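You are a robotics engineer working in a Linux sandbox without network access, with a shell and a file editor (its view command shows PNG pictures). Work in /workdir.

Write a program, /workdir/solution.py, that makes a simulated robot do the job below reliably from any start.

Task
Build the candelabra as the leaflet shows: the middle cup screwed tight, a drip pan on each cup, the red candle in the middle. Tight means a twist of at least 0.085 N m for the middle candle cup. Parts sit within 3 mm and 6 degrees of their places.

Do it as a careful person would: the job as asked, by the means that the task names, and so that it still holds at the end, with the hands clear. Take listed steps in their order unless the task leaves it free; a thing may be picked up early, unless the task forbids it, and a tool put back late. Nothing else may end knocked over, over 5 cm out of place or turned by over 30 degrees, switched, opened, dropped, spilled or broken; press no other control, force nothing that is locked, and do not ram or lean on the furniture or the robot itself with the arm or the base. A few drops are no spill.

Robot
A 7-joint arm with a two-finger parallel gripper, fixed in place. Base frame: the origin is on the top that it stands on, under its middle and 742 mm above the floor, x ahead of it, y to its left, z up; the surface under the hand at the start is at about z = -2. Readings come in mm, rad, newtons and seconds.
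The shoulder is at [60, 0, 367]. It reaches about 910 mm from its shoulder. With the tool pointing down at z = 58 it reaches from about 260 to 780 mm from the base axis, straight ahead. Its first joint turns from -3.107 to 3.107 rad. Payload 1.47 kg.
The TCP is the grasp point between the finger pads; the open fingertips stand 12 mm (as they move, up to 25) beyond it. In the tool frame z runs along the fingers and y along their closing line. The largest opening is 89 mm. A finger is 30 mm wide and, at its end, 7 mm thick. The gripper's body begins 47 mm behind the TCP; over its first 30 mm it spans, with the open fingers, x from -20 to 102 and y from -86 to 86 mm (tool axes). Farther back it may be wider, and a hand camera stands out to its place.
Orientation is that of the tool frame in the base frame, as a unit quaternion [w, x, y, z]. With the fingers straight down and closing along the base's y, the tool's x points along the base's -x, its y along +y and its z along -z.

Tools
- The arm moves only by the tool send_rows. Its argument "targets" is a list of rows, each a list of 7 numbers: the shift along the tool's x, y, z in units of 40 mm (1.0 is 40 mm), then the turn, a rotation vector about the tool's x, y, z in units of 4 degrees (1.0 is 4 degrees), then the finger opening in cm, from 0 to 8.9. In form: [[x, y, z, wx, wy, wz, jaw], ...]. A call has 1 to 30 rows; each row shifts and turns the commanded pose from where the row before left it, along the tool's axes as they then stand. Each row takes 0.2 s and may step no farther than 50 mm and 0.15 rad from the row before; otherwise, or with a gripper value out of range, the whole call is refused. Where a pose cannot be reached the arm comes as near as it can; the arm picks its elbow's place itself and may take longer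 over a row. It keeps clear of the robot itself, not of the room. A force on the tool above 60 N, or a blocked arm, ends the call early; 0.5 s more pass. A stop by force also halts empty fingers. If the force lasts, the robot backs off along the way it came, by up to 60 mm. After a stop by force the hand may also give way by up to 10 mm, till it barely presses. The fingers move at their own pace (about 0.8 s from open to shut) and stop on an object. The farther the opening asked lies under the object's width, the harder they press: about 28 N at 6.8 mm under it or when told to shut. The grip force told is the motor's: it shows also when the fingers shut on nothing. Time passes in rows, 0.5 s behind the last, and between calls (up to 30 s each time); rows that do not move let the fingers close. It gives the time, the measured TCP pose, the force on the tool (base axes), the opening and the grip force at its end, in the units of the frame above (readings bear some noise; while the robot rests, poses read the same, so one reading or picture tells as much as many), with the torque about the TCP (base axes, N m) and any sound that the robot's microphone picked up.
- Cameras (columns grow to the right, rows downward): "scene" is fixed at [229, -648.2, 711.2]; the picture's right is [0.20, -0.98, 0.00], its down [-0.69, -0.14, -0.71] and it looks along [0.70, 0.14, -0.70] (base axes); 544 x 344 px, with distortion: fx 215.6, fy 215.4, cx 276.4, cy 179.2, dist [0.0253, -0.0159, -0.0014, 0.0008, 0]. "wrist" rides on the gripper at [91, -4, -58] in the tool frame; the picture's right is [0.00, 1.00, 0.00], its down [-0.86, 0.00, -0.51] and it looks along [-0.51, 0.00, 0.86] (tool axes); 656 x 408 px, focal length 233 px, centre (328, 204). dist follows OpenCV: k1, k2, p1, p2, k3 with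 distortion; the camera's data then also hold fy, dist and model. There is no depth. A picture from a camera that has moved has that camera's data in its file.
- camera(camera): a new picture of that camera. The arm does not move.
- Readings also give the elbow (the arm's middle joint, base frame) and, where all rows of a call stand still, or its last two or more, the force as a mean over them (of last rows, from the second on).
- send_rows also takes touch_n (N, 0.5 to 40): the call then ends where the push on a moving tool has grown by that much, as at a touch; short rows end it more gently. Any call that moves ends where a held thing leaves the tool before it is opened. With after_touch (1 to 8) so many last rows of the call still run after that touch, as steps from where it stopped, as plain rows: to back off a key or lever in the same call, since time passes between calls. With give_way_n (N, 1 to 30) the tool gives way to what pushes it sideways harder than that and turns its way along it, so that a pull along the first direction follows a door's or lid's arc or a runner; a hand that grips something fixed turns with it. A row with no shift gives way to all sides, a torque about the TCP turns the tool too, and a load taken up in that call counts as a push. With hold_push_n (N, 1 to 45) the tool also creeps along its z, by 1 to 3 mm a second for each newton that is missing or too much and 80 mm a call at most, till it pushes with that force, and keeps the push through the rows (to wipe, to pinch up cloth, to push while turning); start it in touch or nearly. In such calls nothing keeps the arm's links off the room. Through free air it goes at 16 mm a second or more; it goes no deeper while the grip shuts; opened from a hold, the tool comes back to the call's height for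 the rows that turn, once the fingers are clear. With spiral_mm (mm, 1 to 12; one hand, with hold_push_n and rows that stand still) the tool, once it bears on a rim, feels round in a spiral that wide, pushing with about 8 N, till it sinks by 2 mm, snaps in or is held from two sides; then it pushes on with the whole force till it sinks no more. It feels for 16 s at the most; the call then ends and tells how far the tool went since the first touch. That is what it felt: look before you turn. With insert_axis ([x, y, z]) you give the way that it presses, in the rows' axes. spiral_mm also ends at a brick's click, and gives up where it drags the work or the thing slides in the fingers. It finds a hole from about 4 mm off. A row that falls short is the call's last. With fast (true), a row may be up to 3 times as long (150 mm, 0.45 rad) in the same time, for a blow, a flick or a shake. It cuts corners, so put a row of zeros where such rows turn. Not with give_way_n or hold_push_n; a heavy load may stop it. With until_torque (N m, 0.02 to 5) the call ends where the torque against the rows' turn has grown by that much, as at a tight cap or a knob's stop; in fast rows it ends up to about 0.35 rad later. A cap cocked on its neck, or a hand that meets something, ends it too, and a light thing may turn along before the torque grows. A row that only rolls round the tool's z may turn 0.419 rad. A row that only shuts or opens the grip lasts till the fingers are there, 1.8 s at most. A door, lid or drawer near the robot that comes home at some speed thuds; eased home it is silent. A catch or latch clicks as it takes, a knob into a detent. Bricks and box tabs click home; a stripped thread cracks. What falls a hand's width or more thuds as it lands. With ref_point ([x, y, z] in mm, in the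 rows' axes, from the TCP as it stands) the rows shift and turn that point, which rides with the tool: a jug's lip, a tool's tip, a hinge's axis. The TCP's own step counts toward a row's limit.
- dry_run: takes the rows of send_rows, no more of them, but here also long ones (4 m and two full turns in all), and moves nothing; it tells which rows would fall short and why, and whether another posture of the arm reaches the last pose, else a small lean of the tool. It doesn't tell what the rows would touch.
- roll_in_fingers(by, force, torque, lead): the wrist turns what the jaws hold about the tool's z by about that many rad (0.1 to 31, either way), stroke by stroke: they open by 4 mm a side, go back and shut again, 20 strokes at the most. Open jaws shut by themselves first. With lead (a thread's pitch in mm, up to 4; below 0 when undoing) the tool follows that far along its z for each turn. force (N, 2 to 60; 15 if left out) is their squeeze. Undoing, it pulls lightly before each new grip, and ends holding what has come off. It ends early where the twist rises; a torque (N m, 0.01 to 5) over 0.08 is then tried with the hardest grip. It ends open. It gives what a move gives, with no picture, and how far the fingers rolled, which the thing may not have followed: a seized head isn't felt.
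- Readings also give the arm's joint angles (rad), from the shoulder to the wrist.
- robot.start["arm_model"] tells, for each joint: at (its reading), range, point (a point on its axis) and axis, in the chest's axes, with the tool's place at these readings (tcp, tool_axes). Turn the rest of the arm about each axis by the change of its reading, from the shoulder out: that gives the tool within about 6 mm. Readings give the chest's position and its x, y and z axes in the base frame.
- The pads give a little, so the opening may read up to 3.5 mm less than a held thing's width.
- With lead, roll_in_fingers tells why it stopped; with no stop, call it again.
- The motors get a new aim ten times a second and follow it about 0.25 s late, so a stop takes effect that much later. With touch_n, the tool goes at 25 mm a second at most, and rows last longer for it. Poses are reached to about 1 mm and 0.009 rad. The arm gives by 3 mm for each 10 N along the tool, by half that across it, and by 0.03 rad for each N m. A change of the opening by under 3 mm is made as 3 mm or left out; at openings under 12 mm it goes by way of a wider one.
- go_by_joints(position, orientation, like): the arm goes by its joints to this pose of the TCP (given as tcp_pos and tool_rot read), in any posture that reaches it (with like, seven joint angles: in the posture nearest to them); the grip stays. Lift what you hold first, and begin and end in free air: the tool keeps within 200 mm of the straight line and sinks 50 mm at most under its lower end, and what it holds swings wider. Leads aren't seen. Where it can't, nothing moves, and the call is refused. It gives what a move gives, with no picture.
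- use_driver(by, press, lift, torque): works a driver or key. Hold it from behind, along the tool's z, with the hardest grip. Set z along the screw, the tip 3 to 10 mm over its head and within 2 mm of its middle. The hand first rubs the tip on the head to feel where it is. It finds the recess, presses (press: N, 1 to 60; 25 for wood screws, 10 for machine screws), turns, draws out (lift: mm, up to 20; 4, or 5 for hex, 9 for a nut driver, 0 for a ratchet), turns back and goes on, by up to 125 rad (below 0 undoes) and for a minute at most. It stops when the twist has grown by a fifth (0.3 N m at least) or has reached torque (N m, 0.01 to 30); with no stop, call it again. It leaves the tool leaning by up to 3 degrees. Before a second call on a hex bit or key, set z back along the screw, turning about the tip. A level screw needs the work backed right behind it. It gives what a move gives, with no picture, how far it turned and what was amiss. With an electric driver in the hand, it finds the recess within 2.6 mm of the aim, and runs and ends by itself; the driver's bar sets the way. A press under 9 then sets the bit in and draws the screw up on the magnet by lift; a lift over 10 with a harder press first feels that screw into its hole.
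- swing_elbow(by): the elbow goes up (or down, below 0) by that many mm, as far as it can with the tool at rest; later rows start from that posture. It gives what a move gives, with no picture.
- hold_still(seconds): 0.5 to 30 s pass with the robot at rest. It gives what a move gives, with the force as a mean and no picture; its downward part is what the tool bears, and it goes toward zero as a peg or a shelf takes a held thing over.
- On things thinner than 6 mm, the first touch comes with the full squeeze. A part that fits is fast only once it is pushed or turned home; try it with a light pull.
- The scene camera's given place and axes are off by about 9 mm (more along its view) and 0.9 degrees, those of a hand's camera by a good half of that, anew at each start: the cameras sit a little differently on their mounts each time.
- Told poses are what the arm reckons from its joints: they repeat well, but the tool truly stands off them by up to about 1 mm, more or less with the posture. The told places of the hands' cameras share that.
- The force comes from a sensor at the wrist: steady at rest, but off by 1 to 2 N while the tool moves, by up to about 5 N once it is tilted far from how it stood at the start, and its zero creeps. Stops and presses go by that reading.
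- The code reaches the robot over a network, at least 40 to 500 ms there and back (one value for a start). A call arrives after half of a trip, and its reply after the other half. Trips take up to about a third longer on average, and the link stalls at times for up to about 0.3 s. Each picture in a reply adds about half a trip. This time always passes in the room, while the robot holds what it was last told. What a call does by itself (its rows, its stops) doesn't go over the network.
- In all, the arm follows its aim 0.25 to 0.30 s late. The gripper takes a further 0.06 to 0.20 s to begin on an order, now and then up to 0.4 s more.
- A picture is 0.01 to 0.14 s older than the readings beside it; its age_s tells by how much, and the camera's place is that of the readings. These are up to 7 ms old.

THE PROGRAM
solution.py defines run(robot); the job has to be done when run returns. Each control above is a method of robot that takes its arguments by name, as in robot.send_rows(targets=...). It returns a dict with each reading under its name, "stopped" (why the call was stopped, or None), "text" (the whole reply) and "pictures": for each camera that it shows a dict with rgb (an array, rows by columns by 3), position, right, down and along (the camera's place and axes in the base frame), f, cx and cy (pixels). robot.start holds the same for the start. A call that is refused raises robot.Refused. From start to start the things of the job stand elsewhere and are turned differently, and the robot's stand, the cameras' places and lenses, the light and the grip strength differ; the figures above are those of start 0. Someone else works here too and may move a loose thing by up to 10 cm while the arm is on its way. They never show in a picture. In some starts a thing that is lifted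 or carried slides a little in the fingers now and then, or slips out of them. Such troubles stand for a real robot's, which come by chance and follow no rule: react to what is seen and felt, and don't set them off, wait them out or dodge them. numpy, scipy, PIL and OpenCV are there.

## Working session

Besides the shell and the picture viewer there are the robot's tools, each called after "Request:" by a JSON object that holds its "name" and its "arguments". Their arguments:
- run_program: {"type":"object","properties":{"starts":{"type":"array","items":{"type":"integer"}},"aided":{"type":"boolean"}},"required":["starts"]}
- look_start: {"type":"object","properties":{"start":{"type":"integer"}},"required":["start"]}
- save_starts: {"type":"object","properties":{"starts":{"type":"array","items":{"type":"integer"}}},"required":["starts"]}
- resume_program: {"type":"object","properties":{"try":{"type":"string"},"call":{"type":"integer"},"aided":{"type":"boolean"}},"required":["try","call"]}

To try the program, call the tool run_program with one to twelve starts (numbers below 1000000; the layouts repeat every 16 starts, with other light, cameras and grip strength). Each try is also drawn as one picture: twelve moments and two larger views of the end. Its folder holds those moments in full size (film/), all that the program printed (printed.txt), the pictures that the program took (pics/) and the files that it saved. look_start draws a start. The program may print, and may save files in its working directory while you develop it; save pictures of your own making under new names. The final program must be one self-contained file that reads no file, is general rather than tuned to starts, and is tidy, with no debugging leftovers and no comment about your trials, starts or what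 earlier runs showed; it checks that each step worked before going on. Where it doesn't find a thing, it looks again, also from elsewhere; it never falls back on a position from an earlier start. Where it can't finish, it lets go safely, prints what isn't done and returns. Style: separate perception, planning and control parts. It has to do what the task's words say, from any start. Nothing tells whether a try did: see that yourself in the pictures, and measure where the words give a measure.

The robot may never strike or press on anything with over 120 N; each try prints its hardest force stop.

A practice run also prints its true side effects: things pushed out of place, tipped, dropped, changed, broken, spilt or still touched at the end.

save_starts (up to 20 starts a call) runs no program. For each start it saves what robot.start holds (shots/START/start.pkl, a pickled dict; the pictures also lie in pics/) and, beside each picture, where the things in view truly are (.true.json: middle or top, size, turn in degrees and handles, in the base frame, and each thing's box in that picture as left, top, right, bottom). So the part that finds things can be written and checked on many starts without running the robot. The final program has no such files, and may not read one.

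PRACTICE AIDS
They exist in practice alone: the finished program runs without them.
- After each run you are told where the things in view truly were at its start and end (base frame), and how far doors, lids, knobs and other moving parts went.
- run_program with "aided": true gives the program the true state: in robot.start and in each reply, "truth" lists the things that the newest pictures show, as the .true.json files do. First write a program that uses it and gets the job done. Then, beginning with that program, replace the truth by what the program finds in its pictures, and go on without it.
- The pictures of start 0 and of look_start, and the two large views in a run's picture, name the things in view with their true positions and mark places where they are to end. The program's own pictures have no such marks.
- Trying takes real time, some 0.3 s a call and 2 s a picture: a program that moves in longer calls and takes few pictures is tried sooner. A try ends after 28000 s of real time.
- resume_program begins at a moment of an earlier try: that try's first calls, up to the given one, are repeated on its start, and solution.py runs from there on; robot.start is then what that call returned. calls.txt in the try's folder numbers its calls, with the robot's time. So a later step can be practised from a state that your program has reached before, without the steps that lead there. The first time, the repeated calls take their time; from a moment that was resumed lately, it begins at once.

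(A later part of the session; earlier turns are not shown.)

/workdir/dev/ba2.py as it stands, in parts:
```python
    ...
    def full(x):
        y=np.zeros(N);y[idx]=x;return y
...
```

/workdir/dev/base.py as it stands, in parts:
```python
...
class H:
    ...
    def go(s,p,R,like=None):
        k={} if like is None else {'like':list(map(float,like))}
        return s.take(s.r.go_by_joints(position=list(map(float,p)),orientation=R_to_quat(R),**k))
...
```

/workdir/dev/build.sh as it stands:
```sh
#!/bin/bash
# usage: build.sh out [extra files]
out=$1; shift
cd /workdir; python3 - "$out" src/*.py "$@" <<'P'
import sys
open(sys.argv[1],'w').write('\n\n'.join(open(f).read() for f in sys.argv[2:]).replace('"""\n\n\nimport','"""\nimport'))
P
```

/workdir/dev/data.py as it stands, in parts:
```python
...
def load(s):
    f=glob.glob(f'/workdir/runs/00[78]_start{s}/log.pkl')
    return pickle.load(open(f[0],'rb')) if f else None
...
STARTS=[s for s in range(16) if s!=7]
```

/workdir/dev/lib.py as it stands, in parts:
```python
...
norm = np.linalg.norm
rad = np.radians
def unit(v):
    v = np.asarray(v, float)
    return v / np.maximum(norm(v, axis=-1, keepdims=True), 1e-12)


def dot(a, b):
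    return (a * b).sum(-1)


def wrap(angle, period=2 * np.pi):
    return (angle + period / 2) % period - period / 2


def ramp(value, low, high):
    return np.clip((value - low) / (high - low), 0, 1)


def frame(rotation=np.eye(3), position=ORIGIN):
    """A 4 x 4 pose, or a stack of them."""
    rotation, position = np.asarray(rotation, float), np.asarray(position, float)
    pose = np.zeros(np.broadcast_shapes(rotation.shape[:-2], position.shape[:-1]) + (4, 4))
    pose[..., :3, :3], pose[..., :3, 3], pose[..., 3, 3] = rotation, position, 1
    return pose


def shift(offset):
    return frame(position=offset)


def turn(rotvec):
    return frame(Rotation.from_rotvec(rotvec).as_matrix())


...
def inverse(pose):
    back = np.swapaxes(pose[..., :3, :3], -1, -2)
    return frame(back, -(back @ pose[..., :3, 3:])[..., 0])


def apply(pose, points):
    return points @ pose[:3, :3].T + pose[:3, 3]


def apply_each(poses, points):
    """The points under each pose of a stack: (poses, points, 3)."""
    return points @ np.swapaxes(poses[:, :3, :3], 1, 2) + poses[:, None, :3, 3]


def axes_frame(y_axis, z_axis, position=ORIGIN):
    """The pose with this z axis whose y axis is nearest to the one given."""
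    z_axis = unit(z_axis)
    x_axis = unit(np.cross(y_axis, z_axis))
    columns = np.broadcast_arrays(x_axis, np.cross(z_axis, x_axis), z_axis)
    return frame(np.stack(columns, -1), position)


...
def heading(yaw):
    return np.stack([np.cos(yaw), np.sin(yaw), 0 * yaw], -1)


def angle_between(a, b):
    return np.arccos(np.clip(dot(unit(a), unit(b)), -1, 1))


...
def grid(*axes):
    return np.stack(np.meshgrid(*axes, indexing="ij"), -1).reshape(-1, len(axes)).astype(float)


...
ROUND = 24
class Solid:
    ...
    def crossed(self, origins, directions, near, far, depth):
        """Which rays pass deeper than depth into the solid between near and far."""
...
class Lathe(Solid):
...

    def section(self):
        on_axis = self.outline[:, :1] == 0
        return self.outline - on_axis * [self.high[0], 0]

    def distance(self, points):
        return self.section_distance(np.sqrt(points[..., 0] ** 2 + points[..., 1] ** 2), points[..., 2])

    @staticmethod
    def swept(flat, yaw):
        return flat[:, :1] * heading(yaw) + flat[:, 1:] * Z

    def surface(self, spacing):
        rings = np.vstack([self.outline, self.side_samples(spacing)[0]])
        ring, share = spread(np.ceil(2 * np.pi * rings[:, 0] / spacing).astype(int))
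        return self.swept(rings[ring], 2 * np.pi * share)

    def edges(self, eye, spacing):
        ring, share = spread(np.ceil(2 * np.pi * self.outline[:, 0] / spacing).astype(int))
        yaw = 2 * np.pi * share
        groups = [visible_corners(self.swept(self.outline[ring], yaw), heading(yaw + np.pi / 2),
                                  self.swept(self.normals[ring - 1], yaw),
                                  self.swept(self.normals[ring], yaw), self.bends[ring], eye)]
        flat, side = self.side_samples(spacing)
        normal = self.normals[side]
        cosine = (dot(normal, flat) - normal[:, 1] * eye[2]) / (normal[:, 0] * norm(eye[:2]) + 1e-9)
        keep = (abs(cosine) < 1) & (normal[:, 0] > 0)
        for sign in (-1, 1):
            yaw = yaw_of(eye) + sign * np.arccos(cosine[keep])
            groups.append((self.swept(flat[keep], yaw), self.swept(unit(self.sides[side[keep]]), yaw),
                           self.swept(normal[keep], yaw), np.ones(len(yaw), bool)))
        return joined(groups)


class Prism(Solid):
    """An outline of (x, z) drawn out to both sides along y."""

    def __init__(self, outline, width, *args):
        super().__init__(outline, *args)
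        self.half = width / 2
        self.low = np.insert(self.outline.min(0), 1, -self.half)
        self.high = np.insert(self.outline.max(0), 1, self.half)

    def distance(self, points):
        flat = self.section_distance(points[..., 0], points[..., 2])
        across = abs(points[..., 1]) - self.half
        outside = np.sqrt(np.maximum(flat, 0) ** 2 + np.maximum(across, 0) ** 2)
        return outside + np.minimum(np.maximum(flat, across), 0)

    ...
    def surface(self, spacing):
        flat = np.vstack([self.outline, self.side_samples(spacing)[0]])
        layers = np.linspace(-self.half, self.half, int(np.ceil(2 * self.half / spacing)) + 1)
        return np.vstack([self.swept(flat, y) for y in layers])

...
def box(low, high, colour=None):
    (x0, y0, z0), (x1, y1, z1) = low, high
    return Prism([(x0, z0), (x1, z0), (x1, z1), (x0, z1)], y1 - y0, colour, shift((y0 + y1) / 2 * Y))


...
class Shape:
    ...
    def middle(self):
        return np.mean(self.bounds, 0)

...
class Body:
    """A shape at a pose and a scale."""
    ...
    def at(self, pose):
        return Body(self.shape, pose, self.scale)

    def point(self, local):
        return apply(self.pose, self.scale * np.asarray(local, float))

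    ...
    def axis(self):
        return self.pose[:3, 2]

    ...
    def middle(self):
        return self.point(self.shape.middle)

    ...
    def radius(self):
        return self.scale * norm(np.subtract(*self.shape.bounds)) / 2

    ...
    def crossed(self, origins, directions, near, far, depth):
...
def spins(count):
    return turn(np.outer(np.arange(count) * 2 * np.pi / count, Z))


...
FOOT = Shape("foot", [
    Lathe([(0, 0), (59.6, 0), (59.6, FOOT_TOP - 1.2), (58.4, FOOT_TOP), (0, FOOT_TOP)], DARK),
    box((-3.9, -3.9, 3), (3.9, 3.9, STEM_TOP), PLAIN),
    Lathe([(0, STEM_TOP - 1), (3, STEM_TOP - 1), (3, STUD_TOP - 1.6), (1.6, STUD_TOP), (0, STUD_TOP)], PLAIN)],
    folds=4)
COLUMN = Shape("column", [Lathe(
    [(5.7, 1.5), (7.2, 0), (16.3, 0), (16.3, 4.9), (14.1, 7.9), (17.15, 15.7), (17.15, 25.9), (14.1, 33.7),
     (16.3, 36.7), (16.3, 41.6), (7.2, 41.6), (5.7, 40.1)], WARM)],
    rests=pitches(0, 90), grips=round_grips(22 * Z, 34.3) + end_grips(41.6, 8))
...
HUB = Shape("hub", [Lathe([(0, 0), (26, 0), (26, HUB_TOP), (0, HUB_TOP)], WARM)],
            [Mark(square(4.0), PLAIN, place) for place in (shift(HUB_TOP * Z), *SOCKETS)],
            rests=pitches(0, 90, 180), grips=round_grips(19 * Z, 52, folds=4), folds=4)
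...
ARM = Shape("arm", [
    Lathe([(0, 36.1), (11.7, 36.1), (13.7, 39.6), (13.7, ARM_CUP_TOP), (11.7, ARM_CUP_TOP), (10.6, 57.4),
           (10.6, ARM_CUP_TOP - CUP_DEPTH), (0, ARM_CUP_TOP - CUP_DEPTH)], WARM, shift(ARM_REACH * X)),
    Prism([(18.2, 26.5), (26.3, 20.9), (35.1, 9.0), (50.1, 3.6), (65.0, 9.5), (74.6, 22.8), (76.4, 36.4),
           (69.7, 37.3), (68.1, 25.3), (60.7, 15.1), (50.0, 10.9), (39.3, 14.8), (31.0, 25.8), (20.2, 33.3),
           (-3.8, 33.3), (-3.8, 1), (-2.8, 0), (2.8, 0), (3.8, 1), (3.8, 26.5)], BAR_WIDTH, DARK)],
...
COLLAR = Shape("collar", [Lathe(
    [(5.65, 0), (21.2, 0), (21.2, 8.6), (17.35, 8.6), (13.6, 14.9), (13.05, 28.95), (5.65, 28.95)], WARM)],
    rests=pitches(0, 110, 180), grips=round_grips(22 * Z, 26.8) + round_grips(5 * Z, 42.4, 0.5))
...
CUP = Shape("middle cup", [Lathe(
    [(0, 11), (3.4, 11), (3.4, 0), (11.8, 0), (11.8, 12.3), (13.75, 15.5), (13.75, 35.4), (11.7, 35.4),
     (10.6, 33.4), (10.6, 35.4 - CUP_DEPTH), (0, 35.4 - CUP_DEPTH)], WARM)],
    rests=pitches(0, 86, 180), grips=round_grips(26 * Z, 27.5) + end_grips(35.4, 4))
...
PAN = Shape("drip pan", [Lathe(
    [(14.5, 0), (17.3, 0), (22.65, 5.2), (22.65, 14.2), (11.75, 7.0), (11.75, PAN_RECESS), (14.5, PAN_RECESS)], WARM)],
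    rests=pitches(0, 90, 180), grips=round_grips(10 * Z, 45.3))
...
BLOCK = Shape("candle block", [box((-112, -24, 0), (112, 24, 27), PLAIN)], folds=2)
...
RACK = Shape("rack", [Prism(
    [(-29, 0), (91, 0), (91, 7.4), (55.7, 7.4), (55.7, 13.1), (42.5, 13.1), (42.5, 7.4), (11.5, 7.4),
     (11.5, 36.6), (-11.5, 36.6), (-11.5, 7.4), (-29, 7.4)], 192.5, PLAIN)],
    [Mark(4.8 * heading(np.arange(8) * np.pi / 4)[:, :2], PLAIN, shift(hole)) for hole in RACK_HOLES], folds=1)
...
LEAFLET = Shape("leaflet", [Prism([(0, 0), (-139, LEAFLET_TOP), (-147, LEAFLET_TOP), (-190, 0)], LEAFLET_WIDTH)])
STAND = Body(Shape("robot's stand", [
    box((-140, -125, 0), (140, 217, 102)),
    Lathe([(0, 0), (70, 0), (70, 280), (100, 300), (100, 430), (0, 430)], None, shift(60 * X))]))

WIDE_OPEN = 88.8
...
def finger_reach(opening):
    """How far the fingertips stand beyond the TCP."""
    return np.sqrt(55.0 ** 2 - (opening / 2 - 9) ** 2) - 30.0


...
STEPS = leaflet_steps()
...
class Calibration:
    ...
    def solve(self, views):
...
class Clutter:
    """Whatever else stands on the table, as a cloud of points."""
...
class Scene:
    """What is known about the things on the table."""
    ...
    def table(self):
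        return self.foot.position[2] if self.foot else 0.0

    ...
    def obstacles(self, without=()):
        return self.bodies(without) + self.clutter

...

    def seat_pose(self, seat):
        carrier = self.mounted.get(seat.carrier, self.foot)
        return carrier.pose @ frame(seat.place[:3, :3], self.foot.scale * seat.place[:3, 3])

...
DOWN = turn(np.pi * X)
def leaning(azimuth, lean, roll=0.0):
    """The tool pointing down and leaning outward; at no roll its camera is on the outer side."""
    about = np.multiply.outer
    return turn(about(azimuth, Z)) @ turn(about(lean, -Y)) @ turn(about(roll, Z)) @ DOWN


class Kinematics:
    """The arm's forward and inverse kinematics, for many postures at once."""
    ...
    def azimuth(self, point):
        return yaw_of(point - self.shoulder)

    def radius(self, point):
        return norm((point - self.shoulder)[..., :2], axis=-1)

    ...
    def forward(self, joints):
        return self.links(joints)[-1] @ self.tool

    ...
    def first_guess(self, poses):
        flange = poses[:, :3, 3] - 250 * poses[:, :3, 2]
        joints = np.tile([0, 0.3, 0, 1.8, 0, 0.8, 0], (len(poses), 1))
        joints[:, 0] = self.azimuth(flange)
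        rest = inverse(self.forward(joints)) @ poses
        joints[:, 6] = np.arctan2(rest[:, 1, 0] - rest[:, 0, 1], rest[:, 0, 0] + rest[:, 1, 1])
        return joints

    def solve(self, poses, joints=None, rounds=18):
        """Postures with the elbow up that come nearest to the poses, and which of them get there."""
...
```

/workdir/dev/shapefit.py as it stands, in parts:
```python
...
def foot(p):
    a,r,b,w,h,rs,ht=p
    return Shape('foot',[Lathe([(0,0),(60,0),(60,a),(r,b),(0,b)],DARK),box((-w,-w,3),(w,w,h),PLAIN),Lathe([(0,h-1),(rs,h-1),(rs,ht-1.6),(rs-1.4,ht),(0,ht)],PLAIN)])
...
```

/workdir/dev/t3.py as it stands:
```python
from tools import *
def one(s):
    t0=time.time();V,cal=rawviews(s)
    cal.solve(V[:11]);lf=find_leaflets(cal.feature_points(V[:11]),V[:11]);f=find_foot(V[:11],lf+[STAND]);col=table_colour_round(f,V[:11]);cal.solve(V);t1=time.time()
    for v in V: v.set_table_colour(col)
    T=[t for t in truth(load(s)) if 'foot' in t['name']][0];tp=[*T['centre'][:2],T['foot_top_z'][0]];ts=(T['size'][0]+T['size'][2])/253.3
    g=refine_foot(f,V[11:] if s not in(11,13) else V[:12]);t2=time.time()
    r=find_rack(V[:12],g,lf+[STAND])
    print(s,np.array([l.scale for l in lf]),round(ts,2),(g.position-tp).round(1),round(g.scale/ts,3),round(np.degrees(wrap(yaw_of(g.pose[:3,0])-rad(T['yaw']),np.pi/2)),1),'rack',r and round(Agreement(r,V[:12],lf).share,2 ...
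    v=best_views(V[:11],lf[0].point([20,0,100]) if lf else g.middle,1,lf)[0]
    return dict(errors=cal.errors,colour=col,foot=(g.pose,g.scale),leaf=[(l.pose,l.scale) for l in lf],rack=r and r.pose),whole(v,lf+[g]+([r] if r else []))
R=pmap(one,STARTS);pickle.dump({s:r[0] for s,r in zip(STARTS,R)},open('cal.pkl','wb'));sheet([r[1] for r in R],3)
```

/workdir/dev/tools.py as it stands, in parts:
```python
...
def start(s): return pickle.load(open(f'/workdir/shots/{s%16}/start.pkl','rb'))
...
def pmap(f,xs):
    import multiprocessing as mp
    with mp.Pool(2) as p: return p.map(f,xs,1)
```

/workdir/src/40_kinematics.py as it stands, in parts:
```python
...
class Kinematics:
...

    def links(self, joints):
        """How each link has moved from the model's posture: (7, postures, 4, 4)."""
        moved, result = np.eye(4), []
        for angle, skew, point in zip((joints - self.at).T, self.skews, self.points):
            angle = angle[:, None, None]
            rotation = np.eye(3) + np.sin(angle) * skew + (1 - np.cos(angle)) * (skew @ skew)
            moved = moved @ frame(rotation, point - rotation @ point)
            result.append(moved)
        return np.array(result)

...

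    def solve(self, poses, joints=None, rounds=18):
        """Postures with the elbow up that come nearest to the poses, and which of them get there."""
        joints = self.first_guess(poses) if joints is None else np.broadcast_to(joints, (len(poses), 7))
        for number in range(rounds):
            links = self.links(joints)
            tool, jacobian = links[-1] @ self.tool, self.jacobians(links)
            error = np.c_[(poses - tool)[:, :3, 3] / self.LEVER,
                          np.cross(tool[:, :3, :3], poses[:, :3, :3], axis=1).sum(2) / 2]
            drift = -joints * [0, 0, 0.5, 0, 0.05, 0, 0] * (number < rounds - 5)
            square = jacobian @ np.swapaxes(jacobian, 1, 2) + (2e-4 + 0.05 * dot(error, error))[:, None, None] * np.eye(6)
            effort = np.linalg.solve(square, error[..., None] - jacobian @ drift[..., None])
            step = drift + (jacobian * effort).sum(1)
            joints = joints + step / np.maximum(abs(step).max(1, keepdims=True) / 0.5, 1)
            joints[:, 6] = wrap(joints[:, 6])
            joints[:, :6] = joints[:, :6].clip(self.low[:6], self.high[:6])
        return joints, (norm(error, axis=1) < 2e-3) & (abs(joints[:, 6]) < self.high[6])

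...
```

```bash
cd /workdir && cat > src/42_space.py <<'E'
def packed(low, high, radius, spacing):
    """Balls (x, y, z, radius) that fill a box."""
    inner = np.add(low, radius), np.subtract(high, radius)
    centres = grid(*[np.linspace(a, b, int(np.ceil((b - a) / spacing)) + 1) for a, b in zip(*inner)])
    return np.c_[centres, np.full(len(centres), radius)]


FINGER_BALLS = np.vstack([
    packed((-15.5, 0, -1), (15.5, 7.3, 0), 0.5, 10),
    packed((-15.5, 0, -41), (15.5, 7.5, -1), 3.75, 7),
    packed((-8, 6, -41), (8, 14, -11), 4, 8),
    *[packed((-15, 0, z - 9), (15, y, z + 9), 9, 12) for y, z in ((22, -47), (36, -58), (49, -69))]])
PALM_BALLS = np.vstack([
    packed((-27, -52, -85), (27, 52, -46), 12, 15),
    packed((-40, -54, -160), (40, 54, -80), 28, 26),
    packed((-62, -20, -123), (-22, 20, -83), 20, 20),
    packed((64, -28, -106), (116, 20, -48), 14, 15),
    [(x, 0, z, 20) for x, z in ((45, -115), (62, -103))],
    [(0, 0, z, 50) for z in (-180, -210, -240, -270)]])


def hand_balls(opening):
    finger = FINGER_BALLS + [0, opening / 2, finger_reach(opening), 0]
    return np.vstack([PALM_BALLS, finger, finger * [1, -1, 1, 1]])


def body_balls(body):
    return np.pad(body.surface[::2], ((0, 0), (0, 1)))


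class Space:
    """Measures how much room is left between the robot and the things round it."""

    AMPLE, LEAST = 25.0, 3.0

    def __init__(self, kinematics, table, obstacles):
        self.kinematics, self.table, self.obstacles = kinematics, table, obstacles

    def gaps(self, centres, radii):
        """For each set of balls, its distance from the nearest obstacle. The table, being well known, counts double."""
        gaps = np.minimum(2 * (centres[..., 2] - radii - self.table), self.AMPLE)
        middles = centres.mean(1)
        extents = (norm(centres[0] - middles[0], axis=1) + radii).max() + self.AMPLE
        for body in self.obstacles:
            sets = np.flatnonzero(norm(middles - body.middle, axis=1) < extents + body.radius)
            offsets = centres[sets] - body.middle
            near, ball = np.nonzero(np.einsum("npi,npi->np", offsets, offsets) < (body.radius + radii + self.AMPLE) ** 2)
            if len(near):
                index = sets[near], ball
                gaps[index] = np.minimum(gaps[index], body.distance(centres[index]) - radii[ball])
        return gaps.min(1)

    def tool_gaps(self, tools, balls):
        return self.gaps(apply_each(tools, balls[:, :3]), balls[:, 3]) if len(tools) else np.zeros(0)

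    def arm_gaps(self, joints):
        return self.gaps(*self.kinematics.balls(joints)) if len(joints) else np.zeros(0)

    @classmethod
    def crowding(cls, gaps):
        return np.where(gaps < cls.LEAST, np.inf, 1.5 * ramp(gaps, 14, cls.LEAST) ** 2)

    def shaft_costs(self, tools, ways, openings):
        """How hard it is to work at these poses, and to come and go by these straight ways."""
        gaps = np.full(len(tools), self.AMPLE)
        ways = np.broadcast_to(ways, (len(tools), 3))
        for share, opening in [(0, openings[0])] + [(share, openings[1]) for share in (0, 0.25, 0.6, 1)]:
            free = gaps >= self.LEAST
            gaps[free] = np.minimum(gaps[free], self.tool_gaps(shift(share * ways[free]) @ tools[free], hand_balls(opening)))
        costs = self.crowding(gaps)
        free = np.isfinite(costs)
        if free.any():
            low, reaches_low = self.kinematics.solve(tools[free])
            high, reaches_high = self.kinematics.solve(shift(ways[free]) @ tools[free], low, 8)
            strain = np.maximum(self.kinematics.strain(low), self.kinematics.strain(high))
            crowding = self.crowding(np.minimum(self.arm_gaps(low), self.arm_gaps(high)) - 6)
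            smooth = abs(high - low).max(1) < 0.9
            costs[free] += np.where(reaches_low & reaches_high & smooth, strain + crowding, np.inf)
        return costs

    def slack(self, postures, balls):
        """By how much the way through these postures is wider than it has to be; it may be narrow at its ends."""
        joints = np.vstack([np.linspace(a, b, 3 + int(abs(b - a) @ [50, 50, 30, 30, 20, 20, 8]))
                            for a, b in zip(postures, postures[1:])])
        tools = self.kinematics.forward(joints)
        gaps = np.minimum(self.tool_gaps(tools, balls), self.arm_gaps(joints))
        allowed = [gaps[end] - 2 + 0.15 * norm((tools - tools[end])[:, :2, 3], axis=1) for end in (0, -1)]
        return (gaps - np.minimum(np.minimum(*allowed), self.AMPLE - 3)).min(), gaps[1:].min() - min(gaps[0], 0)

    def route(self, start, goal, balls):
        """The postures by which to get to the goal, rising no higher than it takes; None if there is no way."""
        ends = self.kinematics.forward(np.array([start, goal]))
        tried = []
        for rise in (0, 25, 50, 80, 110, 150, 200, 260, 330, 400):
            lifts = np.maximum(ends[:, 2, 3].min() + rise - ends[:, 2, 3], 0)
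            vias = self.kinematics.solve(shift(np.outer(lifts, Z)) @ ends, np.array([start, goal]), 10)[0]
            vias[:, 6] = (wrap(vias[:, 6] - [start[6], goal[6]]) + [start[6], goal[6]]).clip(-2.95, 2.95)
            postures = [*vias[lifts > 5], goal]
            slack, narrowest = self.slack([start, *postures], balls)
            if slack >= 0:
                return postures
            if narrowest > 0:
                tried.append((slack, postures))
        return max(tried, key=lambda entry: entry[0])[1] if tried else None
E
cat > src/44_grasps.py <<'E'
FINGER_ROOM = 16.0


class Grasps:
    """The ways in which the hand can take a part by one grip.

    poses: the tool in the part's frame, as (kinds, copies by the part's symmetry, 4, 4).
    """

    DEPTH_COSTS = {4.5: 0.9, 7: 0.45, 11: 0.15, 16: 0.0}
    SIDE_COSTS = {0: 0.0, -6: 0.25, 6: 0.25, -10.5: 0.6, 10.5: 0.6}

    def __init__(self, part, grip):
        self.width = part.scale * grip.width
        self.openings = self.width, self.width + FINGER_ROOM
        tilt, depth, side = grid(rad(np.arange(-180, 180, 10)), list(self.DEPTH_COSTS), list(self.SIDE_COSTS)).T
        place = frame(grip.place[:3, :3], part.scale * grip.place[:3, 3])
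        poses = place @ turn(np.outer(tilt, Y)) @ DOWN @ shift(np.outer(side, X) + np.outer(depth - finger_reach(self.width), Z))
        balls = hand_balls(self.width)
        gaps = part.at(np.eye(4)).distance(apply_each(poses, balls[:, :3])) - balls[:, 3]
        fits = (gaps.min(1) > -1.2) & (gaps[:, :len(PALM_BALLS)].min(1) > 8)
        self.poses = spins(part.shape.folds) @ poses[fits, None]
        self.costs = grip.cost + np.array([self.DEPTH_COSTS[d] + self.SIDE_COSTS[s] for d, s in zip(depth, side)])[fits]
        self.coaxial = (abs(self.poses[:, 0, :2, 2:]) < 1e-6).all((1, 2))


def lean_costs(tools):
    """Prefers a tool that points straight down; rules out one that lies flat or closes up and down."""
    lean = np.arccos(np.clip(-tools[..., 2, 2], -1, 1))
    cant, camera_down = abs(tools[..., 2, 1]), np.maximum(-tools[..., 2, 0], 0)
    return np.where((lean < rad(72)) & (cant < 0.3), lean ** 2 + 0.3 * camera_down + 3 * cant, np.inf)


class Pick:
    """How to take a part: the tool's pose in the part's frame, the way in and out, and where the part can then go."""

    def __init__(self, grasp, width, way, goals, cost):
        self.grasp, self.width, self.way, self.goals, self.cost = grasp, width, way, goals, cost


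class Goals:
    """Poses at any of which a part may be put, coming down from so high above them."""

    def __init__(self, poses, height, costs=0.0, seats=None):
        self.poses, self.height, self.seats = np.asarray(poses), height, seats
        self.costs = np.broadcast_to(costs, len(poses))
        self.coaxial = bool(seats) and seats[0].shape is CUP


class Planner:
    """Chooses grasps, places and viewpoints that the arm can reach without touching anything."""

    HOVER = 55.0

    def __init__(self, kinematics, scene):
        self.kinematics, self.scene = kinematics, scene
        self.known_grasps = {}

    def space(self, without=()):
        return Space(self.kinematics, self.scene.table, self.scene.obstacles(without))

    def grasps(self, shape):
        if shape not in self.known_grasps:
            self.known_grasps[shape] = [Grasps(Body(shape, scale=self.scene.foot.scale), grip) for grip in shape.grips]
        return self.known_grasps[shape]

    def squared_up(self, part):
        """A round part with its y axis level and, if it stands upright, with its x axis pointing away from the robot."""
        if part.shape.folds != ROUND:
            return part
        across = np.cross(Z, part.axis if abs(part.axis[2]) < 0.97 else part.position - self.kinematics.shoulder)
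        return part.at(axes_frame(across, part.axis, part.position))

    def seat_goals(self, seats):
        return Goals([self.scene.seat_pose(seat) for seat in seats], self.scene.foot.scale * seats[0].travel + 30, seats=seats)

    def way_out(self, part, direction, space):
        """The shortest move in this direction that frees the part; None if the part would run into something."""
        lengths = np.arange(0, 181, 10)
        gaps = space.tool_gaps(shift(np.outer(lengths, direction)), body_balls(part))
        passable = np.minimum.accumulate(gaps) > min(gaps[0], 1) - 2.5
        free = passable & (gaps > 10) & (lengths >= self.HOVER)
        return lengths[free.argmax()] * direction if free.any() else None

    def placing_costs(self, grasps, goals, openings, space):
        """For each kind of grasp, the cost of the best of its most promising goals."""
        tools = (goals.poses[:, None] @ grasps[:, None]).reshape(len(grasps), -1, 4, 4)
        costs = lean_costs(tools) + np.repeat(goals.costs, grasps.shape[1])
        outward = dot(heading(self.kinematics.azimuth(tools[..., :3, 3])), tools[..., :3, 0] + tools[..., :3, 2])
        order = np.argsort(costs - 0.2 * outward + np.random.default_rng(0).uniform(0, 0.5, costs.shape), axis=1)[:, :8]
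        rows = np.arange(len(grasps))[:, None]
        tools, costs = tools[rows, order], costs[rows, order]
        possible = np.isfinite(costs)
        costs[possible] += space.shaft_costs(tools[possible], goals.height * Z, openings)
        return costs.min(1)

    def best_pick(self, part, goals, way, space):
        """Goes through the grasps, the most promising first, until none that is left can beat the best."""
        batches = []
        for grasps in self.grasps(part.shape):
            taking = lean_costs(part.pose @ grasps.poses)
            putting = (lean_costs(goals.poses[:, None, None] @ grasps.poses[:, ::6]).min(2) + goals.costs[:, None]).min(0)
            bounds = grasps.costs + taking.min(1) + putting
            kinds = np.flatnonzero(np.isfinite(bounds) & (grasps.coaxial | (not goals.coaxial)))
            kinds = kinds[np.argsort(bounds[kinds])]
            size = 240 // max(part.shape.folds, 6)
            batches += [(bounds[kinds[i]], grasps, kinds[i:i + size]) for i in range(0, len(kinds), size)]
        best = None
        for bound, grasps, kinds in sorted(batches, key=lambda batch: batch[0]):
            if best and best.cost < bound + 0.5:
                break
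            tools = part.pose @ grasps.poses[kinds]
            taking = lean_costs(tools)
            possible = np.isfinite(taking)
            taking[possible] += space.shaft_costs(tools[possible], way, grasps.openings)
            possible = np.isfinite(taking)
            alone = Space(self.kinematics, -np.inf, [part])
            for length in (8, 20, 35):
                gaps = alone.tool_gaps(shift(length * unit(way)) @ tools[possible], hand_balls(grasps.openings[1]))
                taking[possible] += np.where(gaps < Space.LEAST, np.inf, 0)
            costs = grasps.costs[kinds] + taking.min(1)
            possible = np.isfinite(costs)
            if possible.any():
                costs[possible] += self.placing_costs(grasps.poses[kinds[possible]], goals, grasps.openings, space)
            if costs.min() < (best.cost if best else np.inf):
                kind = costs.argmin()
                best = Pick(grasps.poses[kinds[kind], taking[kind].argmin()], grasps.width, way, goals, costs[kind])
        return best

    def pick(self, part, goals):
        """The best way to take the part so that it can be put at one of the goals; straight up if possible."""
        space = self.space([part])
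        slants = unit(heading(self.kinematics.azimuth(part.middle) + rad([180, 120, 240, 60, 300])) + 0.8 * Z)
        for direction in [Z, *slants]:
            way = self.way_out(part, direction, space)
            pick = self.best_pick(part, goals, way, space) if way is not None else None
            if pick:
                return pick
        return None

    def free_spots(self, part):
        """Places amid the kit with room for the part and the hand, and how poor each is."""
        scene, across = self.scene, np.arange(-400, 401, 15)
        spots = scene.foot.position + grid(across, across, [0])
        spots = spots[np.all([scene.on_table(spots + 15 * step) for step in (X, Y, -X, -Y)], 0)]
        room = np.min([np.minimum(body.distance(spots + 12 * Z), body.distance(spots + 70 * Z))
                       for body in scene.obstacles([part])], 0) - 0.8 * part.radius
        costs = (2 * ramp(room, 70, 10) ** 2 + abs(self.kinematics.radius(spots) - 480) / 200
                 + ramp(norm(spots - scene.foot.position, axis=1), 220, 120) + norm(spots - part.middle, axis=1) / 1000)
        costs[room < 10] = np.inf
        for _ in range(5):
            if len(costs) and np.isfinite(costs.min()):
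                spot = spots[costs.argmin()]
                yield spot, costs.min()
                costs[norm(spots - spot, axis=1) < 60] = np.inf

    def rest_goals(self, part, rest):
        resting = part.at(rest)
        lifted = shift(-np.r_[resting.middle[:2], resting.surface[:, 2].min()]) @ rest
        turns = spins(1 if part.shape.folds == ROUND and abs(rest[2, 2]) > 0.99 else 12)
        entries = [(shift(spot) @ turn(self.kinematics.azimuth(spot) * Z) @ spin @ lifted, cost)
                   for spot, cost in self.free_spots(part) for spin in turns]
        return Goals([pose for pose, _ in entries], self.HOVER, [cost for _, cost in entries]) if entries else None

    def pick_to_put_down(self, part):
        """A way to move the part to an open place, into the handiest rest that it can be brought to."""
        for rest in part.shape.rests:
            goals = self.rest_goals(part, rest)
            pick = goals and self.pick(part, goals)
            if pick:
                return pick
        return None

    def placing(self, held, width, goals, joints):
        """Which goal to put the held part at, and which of its symmetric turns to give it there."""
        turns = spins(held.shape.folds)
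        tools = (goals.poses[:, None] @ turns @ inverse(held.pose)).reshape(-1, 4, 4)
        costs = np.repeat(goals.costs, len(turns)) + self.space().shaft_costs(tools, goals.height * Z, (width, width + FINGER_ROOM))
        costs += np.minimum(lean_costs(tools), 10) + 0.05 * abs(self.kinematics.first_guess(tools)[:, 6] - joints[6])
        if not np.isfinite(costs.min()):
            return None
        goal, spin = divmod(costs.argmin(), len(turns))
        return goal, turns[spin]

    def viewpoints(self, point, mount, balls, joints, eyes, nearest):
        """Postures from which the camera sees the point from another side than from these eyes, the best first."""
        side, lean, roll, distance = grid(rad([0, 90, 180, 270]), rad([0, 20, 45]), rad(np.arange(0, 360, 30)),
                                          nearest * np.array([1, 1.3, 1.7])).T
        distinct = (side == 0) | (lean == rad(20))
        tools = leaning(self.kinematics.azimuth(point) + side, lean, roll)[distinct]
        along = (tools @ mount)[:, :3, 2]
        places = point - distance[distinct, None] * along
        tools[:, :3, 3] = places - (tools @ mount)[:, :3, 3]
        costs = (2 * distance / nearest + 0.3 * lean)[distinct] + ramp(-along[:, 2], 0.88, 1)
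        for eye in eyes:
            costs += 3 * ramp(angle_between(places - point, eye - point), rad(48), 0)
        for body in self.scene.near(point):
            if body.distance(point[None])[0] > 12:
                costs += 2 * body.crossed(places, along, 0, norm(places - point, axis=1), -6)
        space = self.space()
        free = space.tool_gaps(tools, balls) >= Space.AMPLE
        postures, reached = self.kinematics.solve(tools[free])
        reached &= space.arm_gaps(postures) >= Space.AMPLE
        postures, costs = postures[reached], costs[free][reached]
        return postures[np.argsort(costs + 0.5 * self.kinematics.strain(postures) + 0.1 * abs(postures - joints).sum(1))]
E
python3 - <<'E'
p='src/36_scene.py';s=open(p).read()
s=s.replace('''    def seat_pose(self, seat):''','''    def mark_tabletop(self):
        """Takes the area between the things on the table to be table."""
        things = [body for body in (self.foot, self.rack, self.block) if body]
        corners = [body.point(grid(*zip(*body.shape.bounds)) * 0.7) for body in things]
        self.tabletop = Delaunay(np.vstack(corners + [body.middle for body in self.loose])[:, :2])

    def on_table(self, points):
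        return self.tabletop.find_simplex(points[:, :2]) >= 0

    def seat_pose(self, seat):''')
open(p,'w').write(s)
p='src/22_parts.py';s=open(p).read()
s=s.replace("""    box((-140, -125, 0), (140, 217, 102)),
""","""    box((-140, -125, 0), (140, 217, 102)),
    box((-132, 148, 0), (-78, 202, 800)),
""")
open(p,'w').write(s)
E
dev/build.sh dev/lib.py; cd dev; python3 t3.py | cut -c1-70; python3 t7.py | cut -c1-100
cat > t10.py <<'E'
from tools import *
C=pickle.load(open('cal.pkl','rb'));P=pickle.load(open('parts.pkl','rb'))
SH={s.name:s for s in (COLUMN,HUB,ARM,COLLAR,CUP,PAN,*CANDLES)}
def scene(s):
    c=C[s];S=Scene();S.foot=Body(FOOT,*c['foot']);S.screens=[Body(LEAFLET,*p) for p in c['leaf']]+[STAND];k=S.foot.scale;S.rack=Body(RACK,c['rack'],k)
    S.loose=[Body(SH[n],p,k) for n,p in P[s][0]];S.block=None if P[s][1] is None else Body(BLOCK,P[s][1],k);S.clutter=[Clutter(x) for x in P[s][2]];S.mark_tabletop()
    return S
def one(s):
    S=scene(s);K=Kinematics(start(s));pl=Planner(K,S);out=[];T=time.time()
    for step in STEPS:
        for n in range(12):
            seats=[x for x in step if x not in S.mounted]
            if not seats: break
            parts=[b for b in S.loose if b.shape is step[0].shape]
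            if not parts: out.append('none');break
            b=min(parts,key=lambda b:norm(b.middle-S.foot.position));S.loose.remove(b);b=pl.squared_up(b);S.loose.append(b)
            t=time.time();p=pl.pick(b,pl.seat_goals(seats)) or pl.pick_to_put_down(b);t=time.time()-t
            S.loose.remove(b)
            if p:
                r=pl.placing(b.at(inverse(p.grasp)),p.width,p.goals,np.zeros(7))
                tag=f"{b.shape.name[:4]}:{p.cost:.1f}"+('' if p.goals.seats else 'R')+('' if p.way[2]>.99*norm(p.way) else 'S')+(f'(r{K.radius(b.middle):.0f},z{b.axis[2]:.1f})' if p.cost>2.5 else '')+(f'[{t:.0f}s]' if t>2.5 else '')
                if not r: tag+='NOPLACE';r=0,np.eye(4)
                out.append(tag)
                if p.goals.seats: S.mounted[seats[r[0]]]=b.at(S.seat_pose(seats[r[0]]))
                else: S.loose.append(b.at(p.goals.poses[r[0]]@r[1]))
            else:
                out.append(f'FAIL {b.shape.name} {b.middle.round()} r{K.radius(b.middle):.0f} {b.axis.round(1)} [{t:.0f}s]');S.mounted[seats[0]]=b.at(S.seat_pose(seats[0]))
    print(s,round(time.time()-T),' '.join(out),flush=True)
if __name__=='__main__': pmap(one,[int(a) for a in sys.argv[1:]] or STARTS)
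E
python3 t10.py
```

```text
1 [1.02] 0.97 [0.  0.2 0.1] 1.003 -1.0 rack 0.84 t 4 1 1
0 [1.14] 1.12 [ 0.8 -0.1 -0. ] 0.997 -0.2 rack 0.79 t 6 1 1
2 [1.1  1.12] 0.97 [-0.4 -0.3  0.4] 0.997 -1.3 rack 0.83 t 4 1 1
3 [1.12] 1.03 [0.5 0.  0. ] 1.002 -2.1 rack 0.79 t 4 1 1
4 [1.17] 1.01 [-0.5 -0.5  0.2] 1.001 0.1 rack 0.86 t 4 1 1
5 [] 0.96 [-0.4 -0.5 -0.5] 1.003 0.2 rack 0.79 t 4 1 1
6 [1.09] 0.99 [-0.  -0.6  0.1] 1.001 0.1 rack 0.81 t 4 1 1
8 [0.99] 1.09 [-0.4  0.4  0.2] 1.002 0.4 rack 0.83 t 4 1 1
10 [1.16] 1.05 [ 0.1 -0.2  0.3] 1.004 0.5 rack 0.84 t 4 1 1
9 [1.1] 0.97 [-0.7  0.4 -0.1] 1.003 1.1 rack 0.8 t 5 1 1
11 [1.09 1.09] 1.03 [-0.6  0.9  0.1] 0.999 -2.7 rack 0.82 t 4 1 1
12 [1.04] 1.01 [-0.5 -0.3  0.2] 0.999 -0.2 rack 0.75 t 5 1 1
13 [1.12] 1.03 [ 0.7  0.4 -0. ] 0.999 1.4 rack 0.81 t 5 1 1
14 [1.1] 1.12 [-0.1 -0.3  0. ] 0.998 -0.2 rack 0.81 t 4 1 1
15 [1.09] 1.03 [-0.   0.  -0.3] 1.003 -0.6 rack 0.76 t 5 1 1
0 [1, 1, 4, 1, 1, 5, 4, 1] un 7 24 []
1 [1, 1, 4, 1, 1, 5, 4, 1] un 9 24 []
2 [1, 1, 4, 1, 1, 5, 4, 1] un 3 19 []
3 [1, 1, 4, 1, 1, 5, 4, 1] un 10 21 []
4 [1, 1, 4, 1, 1, 5, 4, 1] un 3 18 [('green candle', [399.0, -7.0, 55.0], 0, 'green candle', 6, 1.0)
5 [1, 1, 4, 1, 1, 4, 1, 1] un 8 17 [('green candle', [135.0, 261.0, 48.0], 0, 'none', 45), ('green c
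6 [1, 1, 4, 1, 1, 5, 4, 0] un 1 15 []
8 [1, 1, 4, 1, 1, 5, 4, 1] un 5 17 []
10 [1, 1, 4, 1, 1, 5, 1, 1] un 2 14 [('green candle', [152.0, 278.0, 53.0], 0, 'none', 6), ('green c
9 [1, 1, 4, 1, 1, 5, 4, 1] un 7 19 []
12 [1, 1, 4, 1, 1, 5, 4, 1] un 3 17 []
11 [1, 1, 4, 1, 1, 5, 4, 1] un 5 21 []
13 [1, 1, 4, 1, 1, 4, 4, 1] un 3 16 [('green candle', [107.0, 291.0, 51.0], 0, 'green candle', 6, 1.
14 [1, 1, 4, 1, 1, 5, 4, 1] un 3 17 []
15 [1, 1, 4, 1, 1, 5, 4, 1] un 7 23 []
0 30 colu:2.4 hub:1.7 arm:3.2(r453,z0.6) arm:5.0(r752,z0.6) arm:8.8R(r418,z-0.0) arm:4.7(r454,z0.0) arm:3.4(r651,z0.6) coll:0.4 midd:4.5R(r458,z0.1) midd:0.0 FAIL drip pan [ 646. -374.    6.] r695 [-0.  0.  1.] [15s] drip:1.1 drip:2.6(r786,z1.0) drip:1.5 drip:5.1(r825,z1.0) gree:0.0 gree:0.0 gree:0.1 gree:0.1 red :0.0
Still running in the background as job /tmp/bash_jobs.1000/fad7981b7ddf (pid 2875).
```

```bash
cd /workdir; tail -5 /tmp/bash_jobs.1000/fad7981b7ddf/stdout | cut -c1-400; cat /tmp/bash_jobs.1000/fad7981b7ddf/stderr | tail; ps aux --sort=-%cpu | head -5 | cut -c1-150; free -m; kill -- -$(cat /tmp/bash_jobs.1000/fad7981b7ddf/pid)
```

```text
11 [1, 1, 4, 1, 1, 5, 4, 1] un 5 21 []
13 [1, 1, 4, 1, 1, 4, 4, 1] un 3 16 [('green candle', [107.0, 291.0, 51.0], 0, 'green candle', 6, 1.
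14 [1, 1, 4, 1, 1, 5, 4, 1] un 3 17 []
15 [1, 1, 4, 1, 1, 5, 4, 1] un 7 23 []
0 30 colu:2.4 hub:1.7 arm:3.2(r453,z0.6) arm:5.0(r752,z0.6) arm:8.8R(r418,z-0.0) arm:4.7(r454,z0.0) arm:3.4(r651,z0.6) coll:0.4 midd:4.5R(r458,z0.1) midd:0.0 FAIL drip pan [ 646. -374.    6.] r695 [-0.  0.  1.] [15s] drip:1.1 drip:2.6(r786,z1.0) drip:1.5 drip:5.1(r825,z1.0) gree:0.0 gree:0.0 gree:0.1 gree:0.1 red :0.0
USER       PID %CPU %MEM    VSZ   RSS TTY      STAT START   TIME COMMAND
root         1  0.3  0.3  65472 13340 ?        S<Ll Jan04   0:17 /process_api --firecracker-init --addr 0.0.0.0:2024 --max-ws-buffer-size 32768 --bloc
               total        used        free      shared  buff/cache   available
Mem:            3983         517        3277          13         407        3465
Swap:              0           0           0
```

```bash
cd /workdir && python3 - <<'E'
p='src/42_space.py';s=open(p).read()
s=s.replace('''def hand_balls(opening):
    finger = FINGER_BALLS + [0, opening / 2, finger_reach(opening), 0]
    return np.vstack([PALM_BALLS, finger, finger * [1, -1, 1, 1]])
''','''@cache
def hand_balls(opening):
    finger = FINGER_BALLS + [0, opening / 2, finger_reach(opening), 0]
    return np.vstack([PALM_BALLS, finger, finger * [1, -1, 1, 1]])


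@cache
def outermost_balls(opening):
    """Those of the hand's balls that can be the first to meet a plane."""
    balls = hand_balls(opening)
    directions = unit(grid(np.linspace(-3, 3, 25), np.linspace(-1, 1, 9), [1]))
    return balls[np.unique((directions @ balls[:, :3].T + balls[:, 3]).argmax(1))]
''')
s=s.replace('''    def shaft_costs(self, tools, ways, openings):
        """How hard it is to work at these poses, and to come and go by these straight ways."""
        gaps = np.full(len(tools), self.AMPLE)
        ways = np.broadcast_to(ways, (len(tools), 3))
        for share, opening in [(0, openings[0])] + [(share, openings[1]) for share in (0, 0.25, 0.6, 1)]:
            free = gaps >= self.LEAST
            gaps[free] = np.minimum(gaps[free], self.tool_gaps(shift(share * ways[free]) @ tools[free], hand_balls(opening)))
        costs = self.crowding(gaps)
        free = np.isfinite(costs)
        if free.any():
            low, reaches_low = self.kinematics.solve(tools[free])
            high, reaches_high = self.kinematics.solve(shift(ways[free]) @ tools[free], low, 8)
''','''    def rough_costs(self, tools, opening):
        """A quick lower bound on the shaft costs, by the lean, the table and the arm's length alone."""
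        costs = np.where(self.kinematics.within_reach(tools), lean_costs(tools), np.inf)
        free, balls = np.isfinite(costs), outermost_balls(opening)
        heights = tools[free][:, 2] @ np.c_[balls[:, :3], np.ones(len(balls))].T - balls[:, 3]
        costs[free] += self.crowding(2 * (heights.min(1) - self.table))
        return costs

    def shaft_costs(self, tools, way, openings):
        """How hard it is to work at these poses, and to come and go by this straight way."""
        gaps = np.where(np.isfinite(self.rough_costs(tools, openings[0])), self.AMPLE, 0)
        for share, opening in [(share, openings[1]) for share in (0, 0.25, 0.6, 1)] + [(0, openings[0])]:
            free = gaps >= self.LEAST
            gaps[free] = np.minimum(gaps[free], self.tool_gaps(shift(share * way) @ tools[free], hand_balls(opening)))
        costs = self.crowding(gaps) + lean_costs(tools)
        free = np.isfinite(costs)
        if free.any():
            low, reaches_low = self.kinematics.solve(tools[free])
            high, reaches_high = self.kinematics.solve(shift(way) @ tools[free], low, 6)
''')
s=s.replace('''class Space:''','''def lean_costs(tools):
    """Prefers a tool that points straight down; rules out one that lies flat or closes up and down."""
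    lean = np.arccos(np.clip(-tools[..., 2, 2], -1, 1))
    cant, camera_down = abs(tools[..., 2, 1]), np.maximum(-tools[..., 2, 0], 0)
    return np.where((lean < rad(85)) & (cant < 0.3), lean ** 2 + lean ** 8 / 4 + 0.3 * camera_down + 3 * cant, np.inf)


class Space:''')
open(p,'w').write(s)
p='src/40_kinematics.py';s=open(p).read()
s=s.replace('''    def links(self, joints):''','''    def within_reach(self, tools):
        wrists = tools[..., :3, :] @ np.r_[apply(inverse(self.tool), self.points[5]), 1]
        return norm(wrists - self.shoulder, axis=-1) < norm(self.points[[0, 5]] - self.points[3], axis=1).sum() - 4

    def links(self, joints):''').replace("rounds=18","rounds=14")
open(p,'w').write(s)
p='src/44_grasps.py';s=open(p).read()
a=s.index('def lean_costs');b=s.index('class Pick')
s=s[:a]+s[b:]
a=s.index('    def placing_costs');b=s.index('    def pick(self')
s=s[:a]+'''    @staticmethod
    def taking_costs(part, poses, way, openings, space):
        tools = part.pose @ poses
        costs = space.shaft_costs(tools, way, openings)
        alone = Space(space.kinematics, -np.inf, [part])
        for length in (8, 20, 35):
            free = np.isfinite(costs)
            gaps = alone.tool_gaps(shift(length * unit(way)) @ tools[free], hand_balls(openings[1]))
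            costs[free] += np.where(gaps < Space.LEAST, np.inf, 0)
        return costs

    def putting_costs(self, poses, goals, openings, space):
        """For each kind of grasp, the cost of the best among a few of its most promising goals."""
        tools = (goals.poses[:, None] @ poses[:, None]).reshape(len(poses), -1, 4, 4)
        extra = np.repeat(goals.costs, poses.shape[1])
        camera_outward = dot(heading(self.kinematics.azimuth(tools[..., :3, 3])), tools[..., :3, 0])
        promise = space.rough_costs(tools, openings[0]) + extra + (camera_outward < -0.6)
        chosen = np.argsort(promise + self.random.uniform(0, 1, promise.shape), axis=1)[:, :8]
        tools = tools[np.arange(len(poses))[:, None], chosen]
        return (space.shaft_costs(tools, goals.height * Z, openings) + extra[chosen]).min(1)

    def batches(self, part, goals, space):
        """The kinds of grasp that may do, in batches, each with a lower bound on its cost."""
        for grasps in self.grasps(part.shape):
            bounds = grasps.costs + space.rough_costs(part.pose @ grasps.poses, grasps.width).min(1)
            kinds = np.flatnonzero(np.isfinite(bounds) & (grasps.coaxial | (not goals.coaxial)))
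            copies = grasps.poses[kinds, ::3 if goals.seats else ROUND]
            putting = space.rough_costs(goals.poses[:, None, None] @ copies, grasps.width)
            bounds[kinds] += (putting.min(2) + goals.costs[:, None]).min(0)
            kinds = kinds[np.argsort(bounds[kinds])][:np.isfinite(bounds[kinds]).sum()]
            size = 240 // max(part.shape.folds, 8)
            for first in range(0, len(kinds), size):
                yield bounds[kinds[first]], grasps, kinds[first:first + size]

    def best_pick(self, part, goals, way, batches, space):
        """Goes through the batches until none that is left can do much better than the best so far."""
        best, patience = None, 8
        for bound, grasps, kinds in batches:
            patience -= best is not None
            if best and (best.cost < bound + 0.5 or not patience):
                break
            taking = self.taking_costs(part, grasps.poses[kinds], way, grasps.openings, space)
            costs = grasps.costs[kinds] + taking.min(1)
            free = costs < (best.cost if best else np.inf)
            if free.any():
                costs[free] += self.putting_costs(grasps.poses[kinds[free]], goals, grasps.openings, space)
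            if costs.min() < (best.cost if best else np.inf):
                kind = costs.argmin()
                best = Pick(grasps.poses[kinds[kind], taking[kind].argmin()], grasps.width, way, goals, costs[kind])
        return best

'''+s[b:]
s=s.replace('''        slants = unit(''','''        batches = sorted(self.batches(part, goals, space), key=lambda batch: batch[0])[:60]
        slants = unit(''').replace("self.best_pick(part, goals, way, space)","self.best_pick(part, goals, way, batches, space)")
s=s.replace("        self.known_grasps = {}\n","        self.known_grasps = {}\n        self.random = np.random.default_rng(0)\n")
s=s.replace("costs += np.minimum(lean_costs(tools), 10) + 0.05","costs += 0.05")
open(p,'w').write(s)
E
dev/build.sh dev/lib.py; cd dev; sed -i "s/z{b.axis\[2\]:.1f})'/z{b.axis[2]:.1f},w{p.width:.0f},l{np.degrees(np.arccos(-(b.pose@p.grasp)[2,2])):.0f},{np.degrees(np.arccos(-p.grasp[2,2])):.0f})'/" t10.py; timeout 200 python3 t10.py
```

```text
0 7 colu:2.4 hub:1.7 arm:3.2(r453,z0.6,w8,l23,30) arm:9.5RS(r752,z0.6,w8,l52,59) arm:2.6(r454,z0.6,w8,l32,20) arm:8.7R(r418,z-0.0,w8,l27,66) arm:4.8(r454,z0.0,w31,l50,40) arm:3.0R(r651,z0.6,w8,l3,50) arm:6.3(r454,z0.6,w31,l16,40) coll:0.4 midd:4.6R(r458,z0.1,w31,l14,70) midd:0.1 FAIL drip pan [ 646. -374.    6.] r695 [-0.  0.  1.] [0s] drip:1.3 drip:3.8(r786,z1.0,w50,l21,20) drip:1.8 FAIL drip pan [883. -49.   6.] r825 [-0.  0.  1.] [0s] gree:0.1 gree:0.1 gree:0.2 gree:0.4 red :0.1
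2 9 colu:2.2 hub:1.7 arm:2.0 arm:1.7 arm:5.4(r770,z-0.0,w26,l41,50) arm:5.9(r722,z0.6,w26,l15,60) coll:1.0 midd:6.5R(r317,z0.1,w34,l30,90) midd:1.3R midd:6.4R(r478,z0.1,w27,l16,70) midd:0.2 drip:1.4 drip:1.6 drip:1.4 drip:1.4 drip:1.4 gree:0.9 gree:1.4 gree:1.7 gree:0.6 red :0.6
3 7 colu:1.7 hub:1.6 arm:1.7 arm:1.4 arm:1.4 FAIL arm [829.  44.  26.] r770 [ 0.4 -0.7  0.6] [0s] coll:0.7 midd:4.2R(r592,z0.1,w29,l35,50) midd:0.1 drip:1.7 drip:1.4 drip:1.3 drip:1.3 drip:1.4 gree:0.2 gree:0.4 gree:0.7 gree:2.0 red :0.5
4 8 colu:1.7 hub:1.6 arm:3.3(r640,z0.6,w28,l12,50) arm:1.4R arm:1.6 FAIL arm [ 868. -264.   28.] r850 [0.1 0.8 0.6] [0s] arm:9.6RS(r825,z0.6,w7,l43,52) arm:2.0 coll:0.8 midd:3.3R(r512,z0.1,w28,l35,50) midd:0.1 drip:1.5 drip:1.3 drip:1.3 drip:1.3 drip:1.4 gree:0.1 gree:0.2 gree:0.2 gree:0.4 red :0.2
5 46 colu:1.6 hub:1.5 arm:2.3R arm:2.4R arm:2.5R arm:2.2R arm:2.2R arm:2.2R arm:2.2R arm:2.3R arm:2.4R arm:2.4R arm:2.4R arm:2.3R coll:0.8 midd:4.2R(r378,z0.1,w26,l35,50) midd:0.2 drip:1.2 drip:1.3 drip:1.6R[3s] drip:1.6R[3s] drip:1.6R[3s] drip:1.6R[3s] drip:1.6R[3s] drip:1.6R[3s] drip:1.6R[3s] drip:1.6R[3s] drip:1.6R[3s] drip:1.6R[3s] gree:0.4 none red :0.2
6 7 colu:1.6 hub:1.6 arm:1.6 arm:2.6(r787,z1.0,w7,l38,30) arm:1.5R arm:1.6 FAIL arm [724. 519.  31.] r842 [-0.8 -0.1  0.6] [0s] coll:0.4 FAIL middle cup [365. 418.  13.] r517 [-0.6 -0.8  0.1] [0s] drip:1.6 drip:1.4 drip:1.4 drip:1.5 drip:2.0 gree:0.2 gree:0.2 gree:0.2 gree:0.2 none
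8 9 colu:2.2 hub:1.6 arm:2.3 arm:3.0(r619,z0.6,w30,l13,40) arm:1.3 FAIL arm [ 792. -318.   29.] r798 [0.7 0.4 0.6] [0s] coll:0.4 midd:1.4R midd:3.8R(r486,z0.1,w30,l36,50) midd:0.0 drip:3.3S(r392,z1.0,w49,l30,30) drip:3.3(r588,z1.0,w49,l29,30) drip:1.6 drip:2.0 drip:1.2 gree:0.4 gree:0.2 gree:0.2 gree:0.5 red :0.8
9 9 colu:1.7 hub:1.6 arm:2.9(r390,z0.6,w7,l22,30) arm:4.0(r586,z0.6,w27,l17,40) arm:1.8 arm:4.6R(r704,z0.0,w27,l11,100) arm:5.4(r515,z0.0,w27,l41,50) coll:0.8 midd:4.3RS(r259,z0.1,w27,l36,50) midd:0.2 drip:1.5 drip:1.5 drip:1.5 drip:1.4 drip:1.3 gree:0.5 gree:0.8 gree:0.9 gree:1.1 red :0.6
10 7 colu:1.8 hub:1.6 arm:2.2 arm:1.5 arm:6.0(r805,z-0.0,w29,l31,60) arm:2.5(r703,z0.6,w8,l36,17) coll:0.4 midd:4.1R(r652,z0.1,w29,l25,60) midd:0.1 drip:1.3 drip:1.2 drip:1.2 drip:1.2 drip:1.6 gree:0.2 none red :0.2
11 9 colu:1.7 hub:1.5 arm:1.6 arm:1.6 arm:1.5 arm:3.0(r795,z0.6,w8,l42,10) coll:0.7 midd:2.1R midd:4.3R(r496,z0.1,w28,l16,70) midd:0.1 drip:1.3 drip:1.3 drip:1.4 drip:1.2 drip:1.3 gree:0.4 gree:0.6 gree:1.7 gree:0.6 red :0.8
12 11 colu:1.7 hub:1.6 arm:5.0R(r815,z0.6,w8,l58,110) arm:1.7R arm:2.9(r401,z0.6,w8,l22,30) arm:3.3R(r760,z0.6,w8,l28,80) arm:3.0(r401,z0.6,w8,l22,30) arm:3.1(r629,z0.6,w8,l23,30) arm:7.9R(r825,z0.9,w28,l43,60) arm:1.4 coll:0.8 midd:4.2R(r492,z0.1,w28,l15,70) midd:0.2 drip:2.1 drip:1.4 drip:1.2 drip:1.3 drip:1.3 gree:0.3 gree:0.3 gree:0.4 gree:0.5 red :0.3
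13 9 colu:1.8 hub:1.5 arm:2.5(r583,z0.6,w8,l23,30) arm:1.1R arm:2.6(r546,z0.6,w28,l2,50) arm:5.5R(r721,z-0.0,w28,l7,90) arm:7.9(r546,z0.0,w28,l60,30) arm:4.2R(r844,z0.9,w28,l40,20) arm:1.1 coll:0.8 midd:3.2R(r438,z0.1,w28,l35,50) midd:0.2 drip:2.9(r414,z1.0,w46,l20,20) drip:1.3 drip:1.2 drip:1.5 none gree:0.2 gree:0.3 gree:0.3 gree:0.2 red :0.2
14 10 colu:2.2 hub:1.7 arm:6.4R(r522,z-0.0,w31,l21,110) arm:7.6(r495,z0.0,w31,l21,70) arm:1.4 arm:1.0R arm:1.5 arm:7.2RS(r777,z0.6,w8,l34,46) arm:1.6 coll:2.1 midd:3.3R(r525,z0.1,w31,l22,100) midd:4.4R(r481,z0.1,w31,l16,70) midd:0.0 drip:1.0 drip:4.1(r182,z1.0,w51,l29,30) drip:1.0 drip:1.3 drip:1.1 gree:0.2 gree:0.4 gree:0.6 gree:0.4 red :0.2
```

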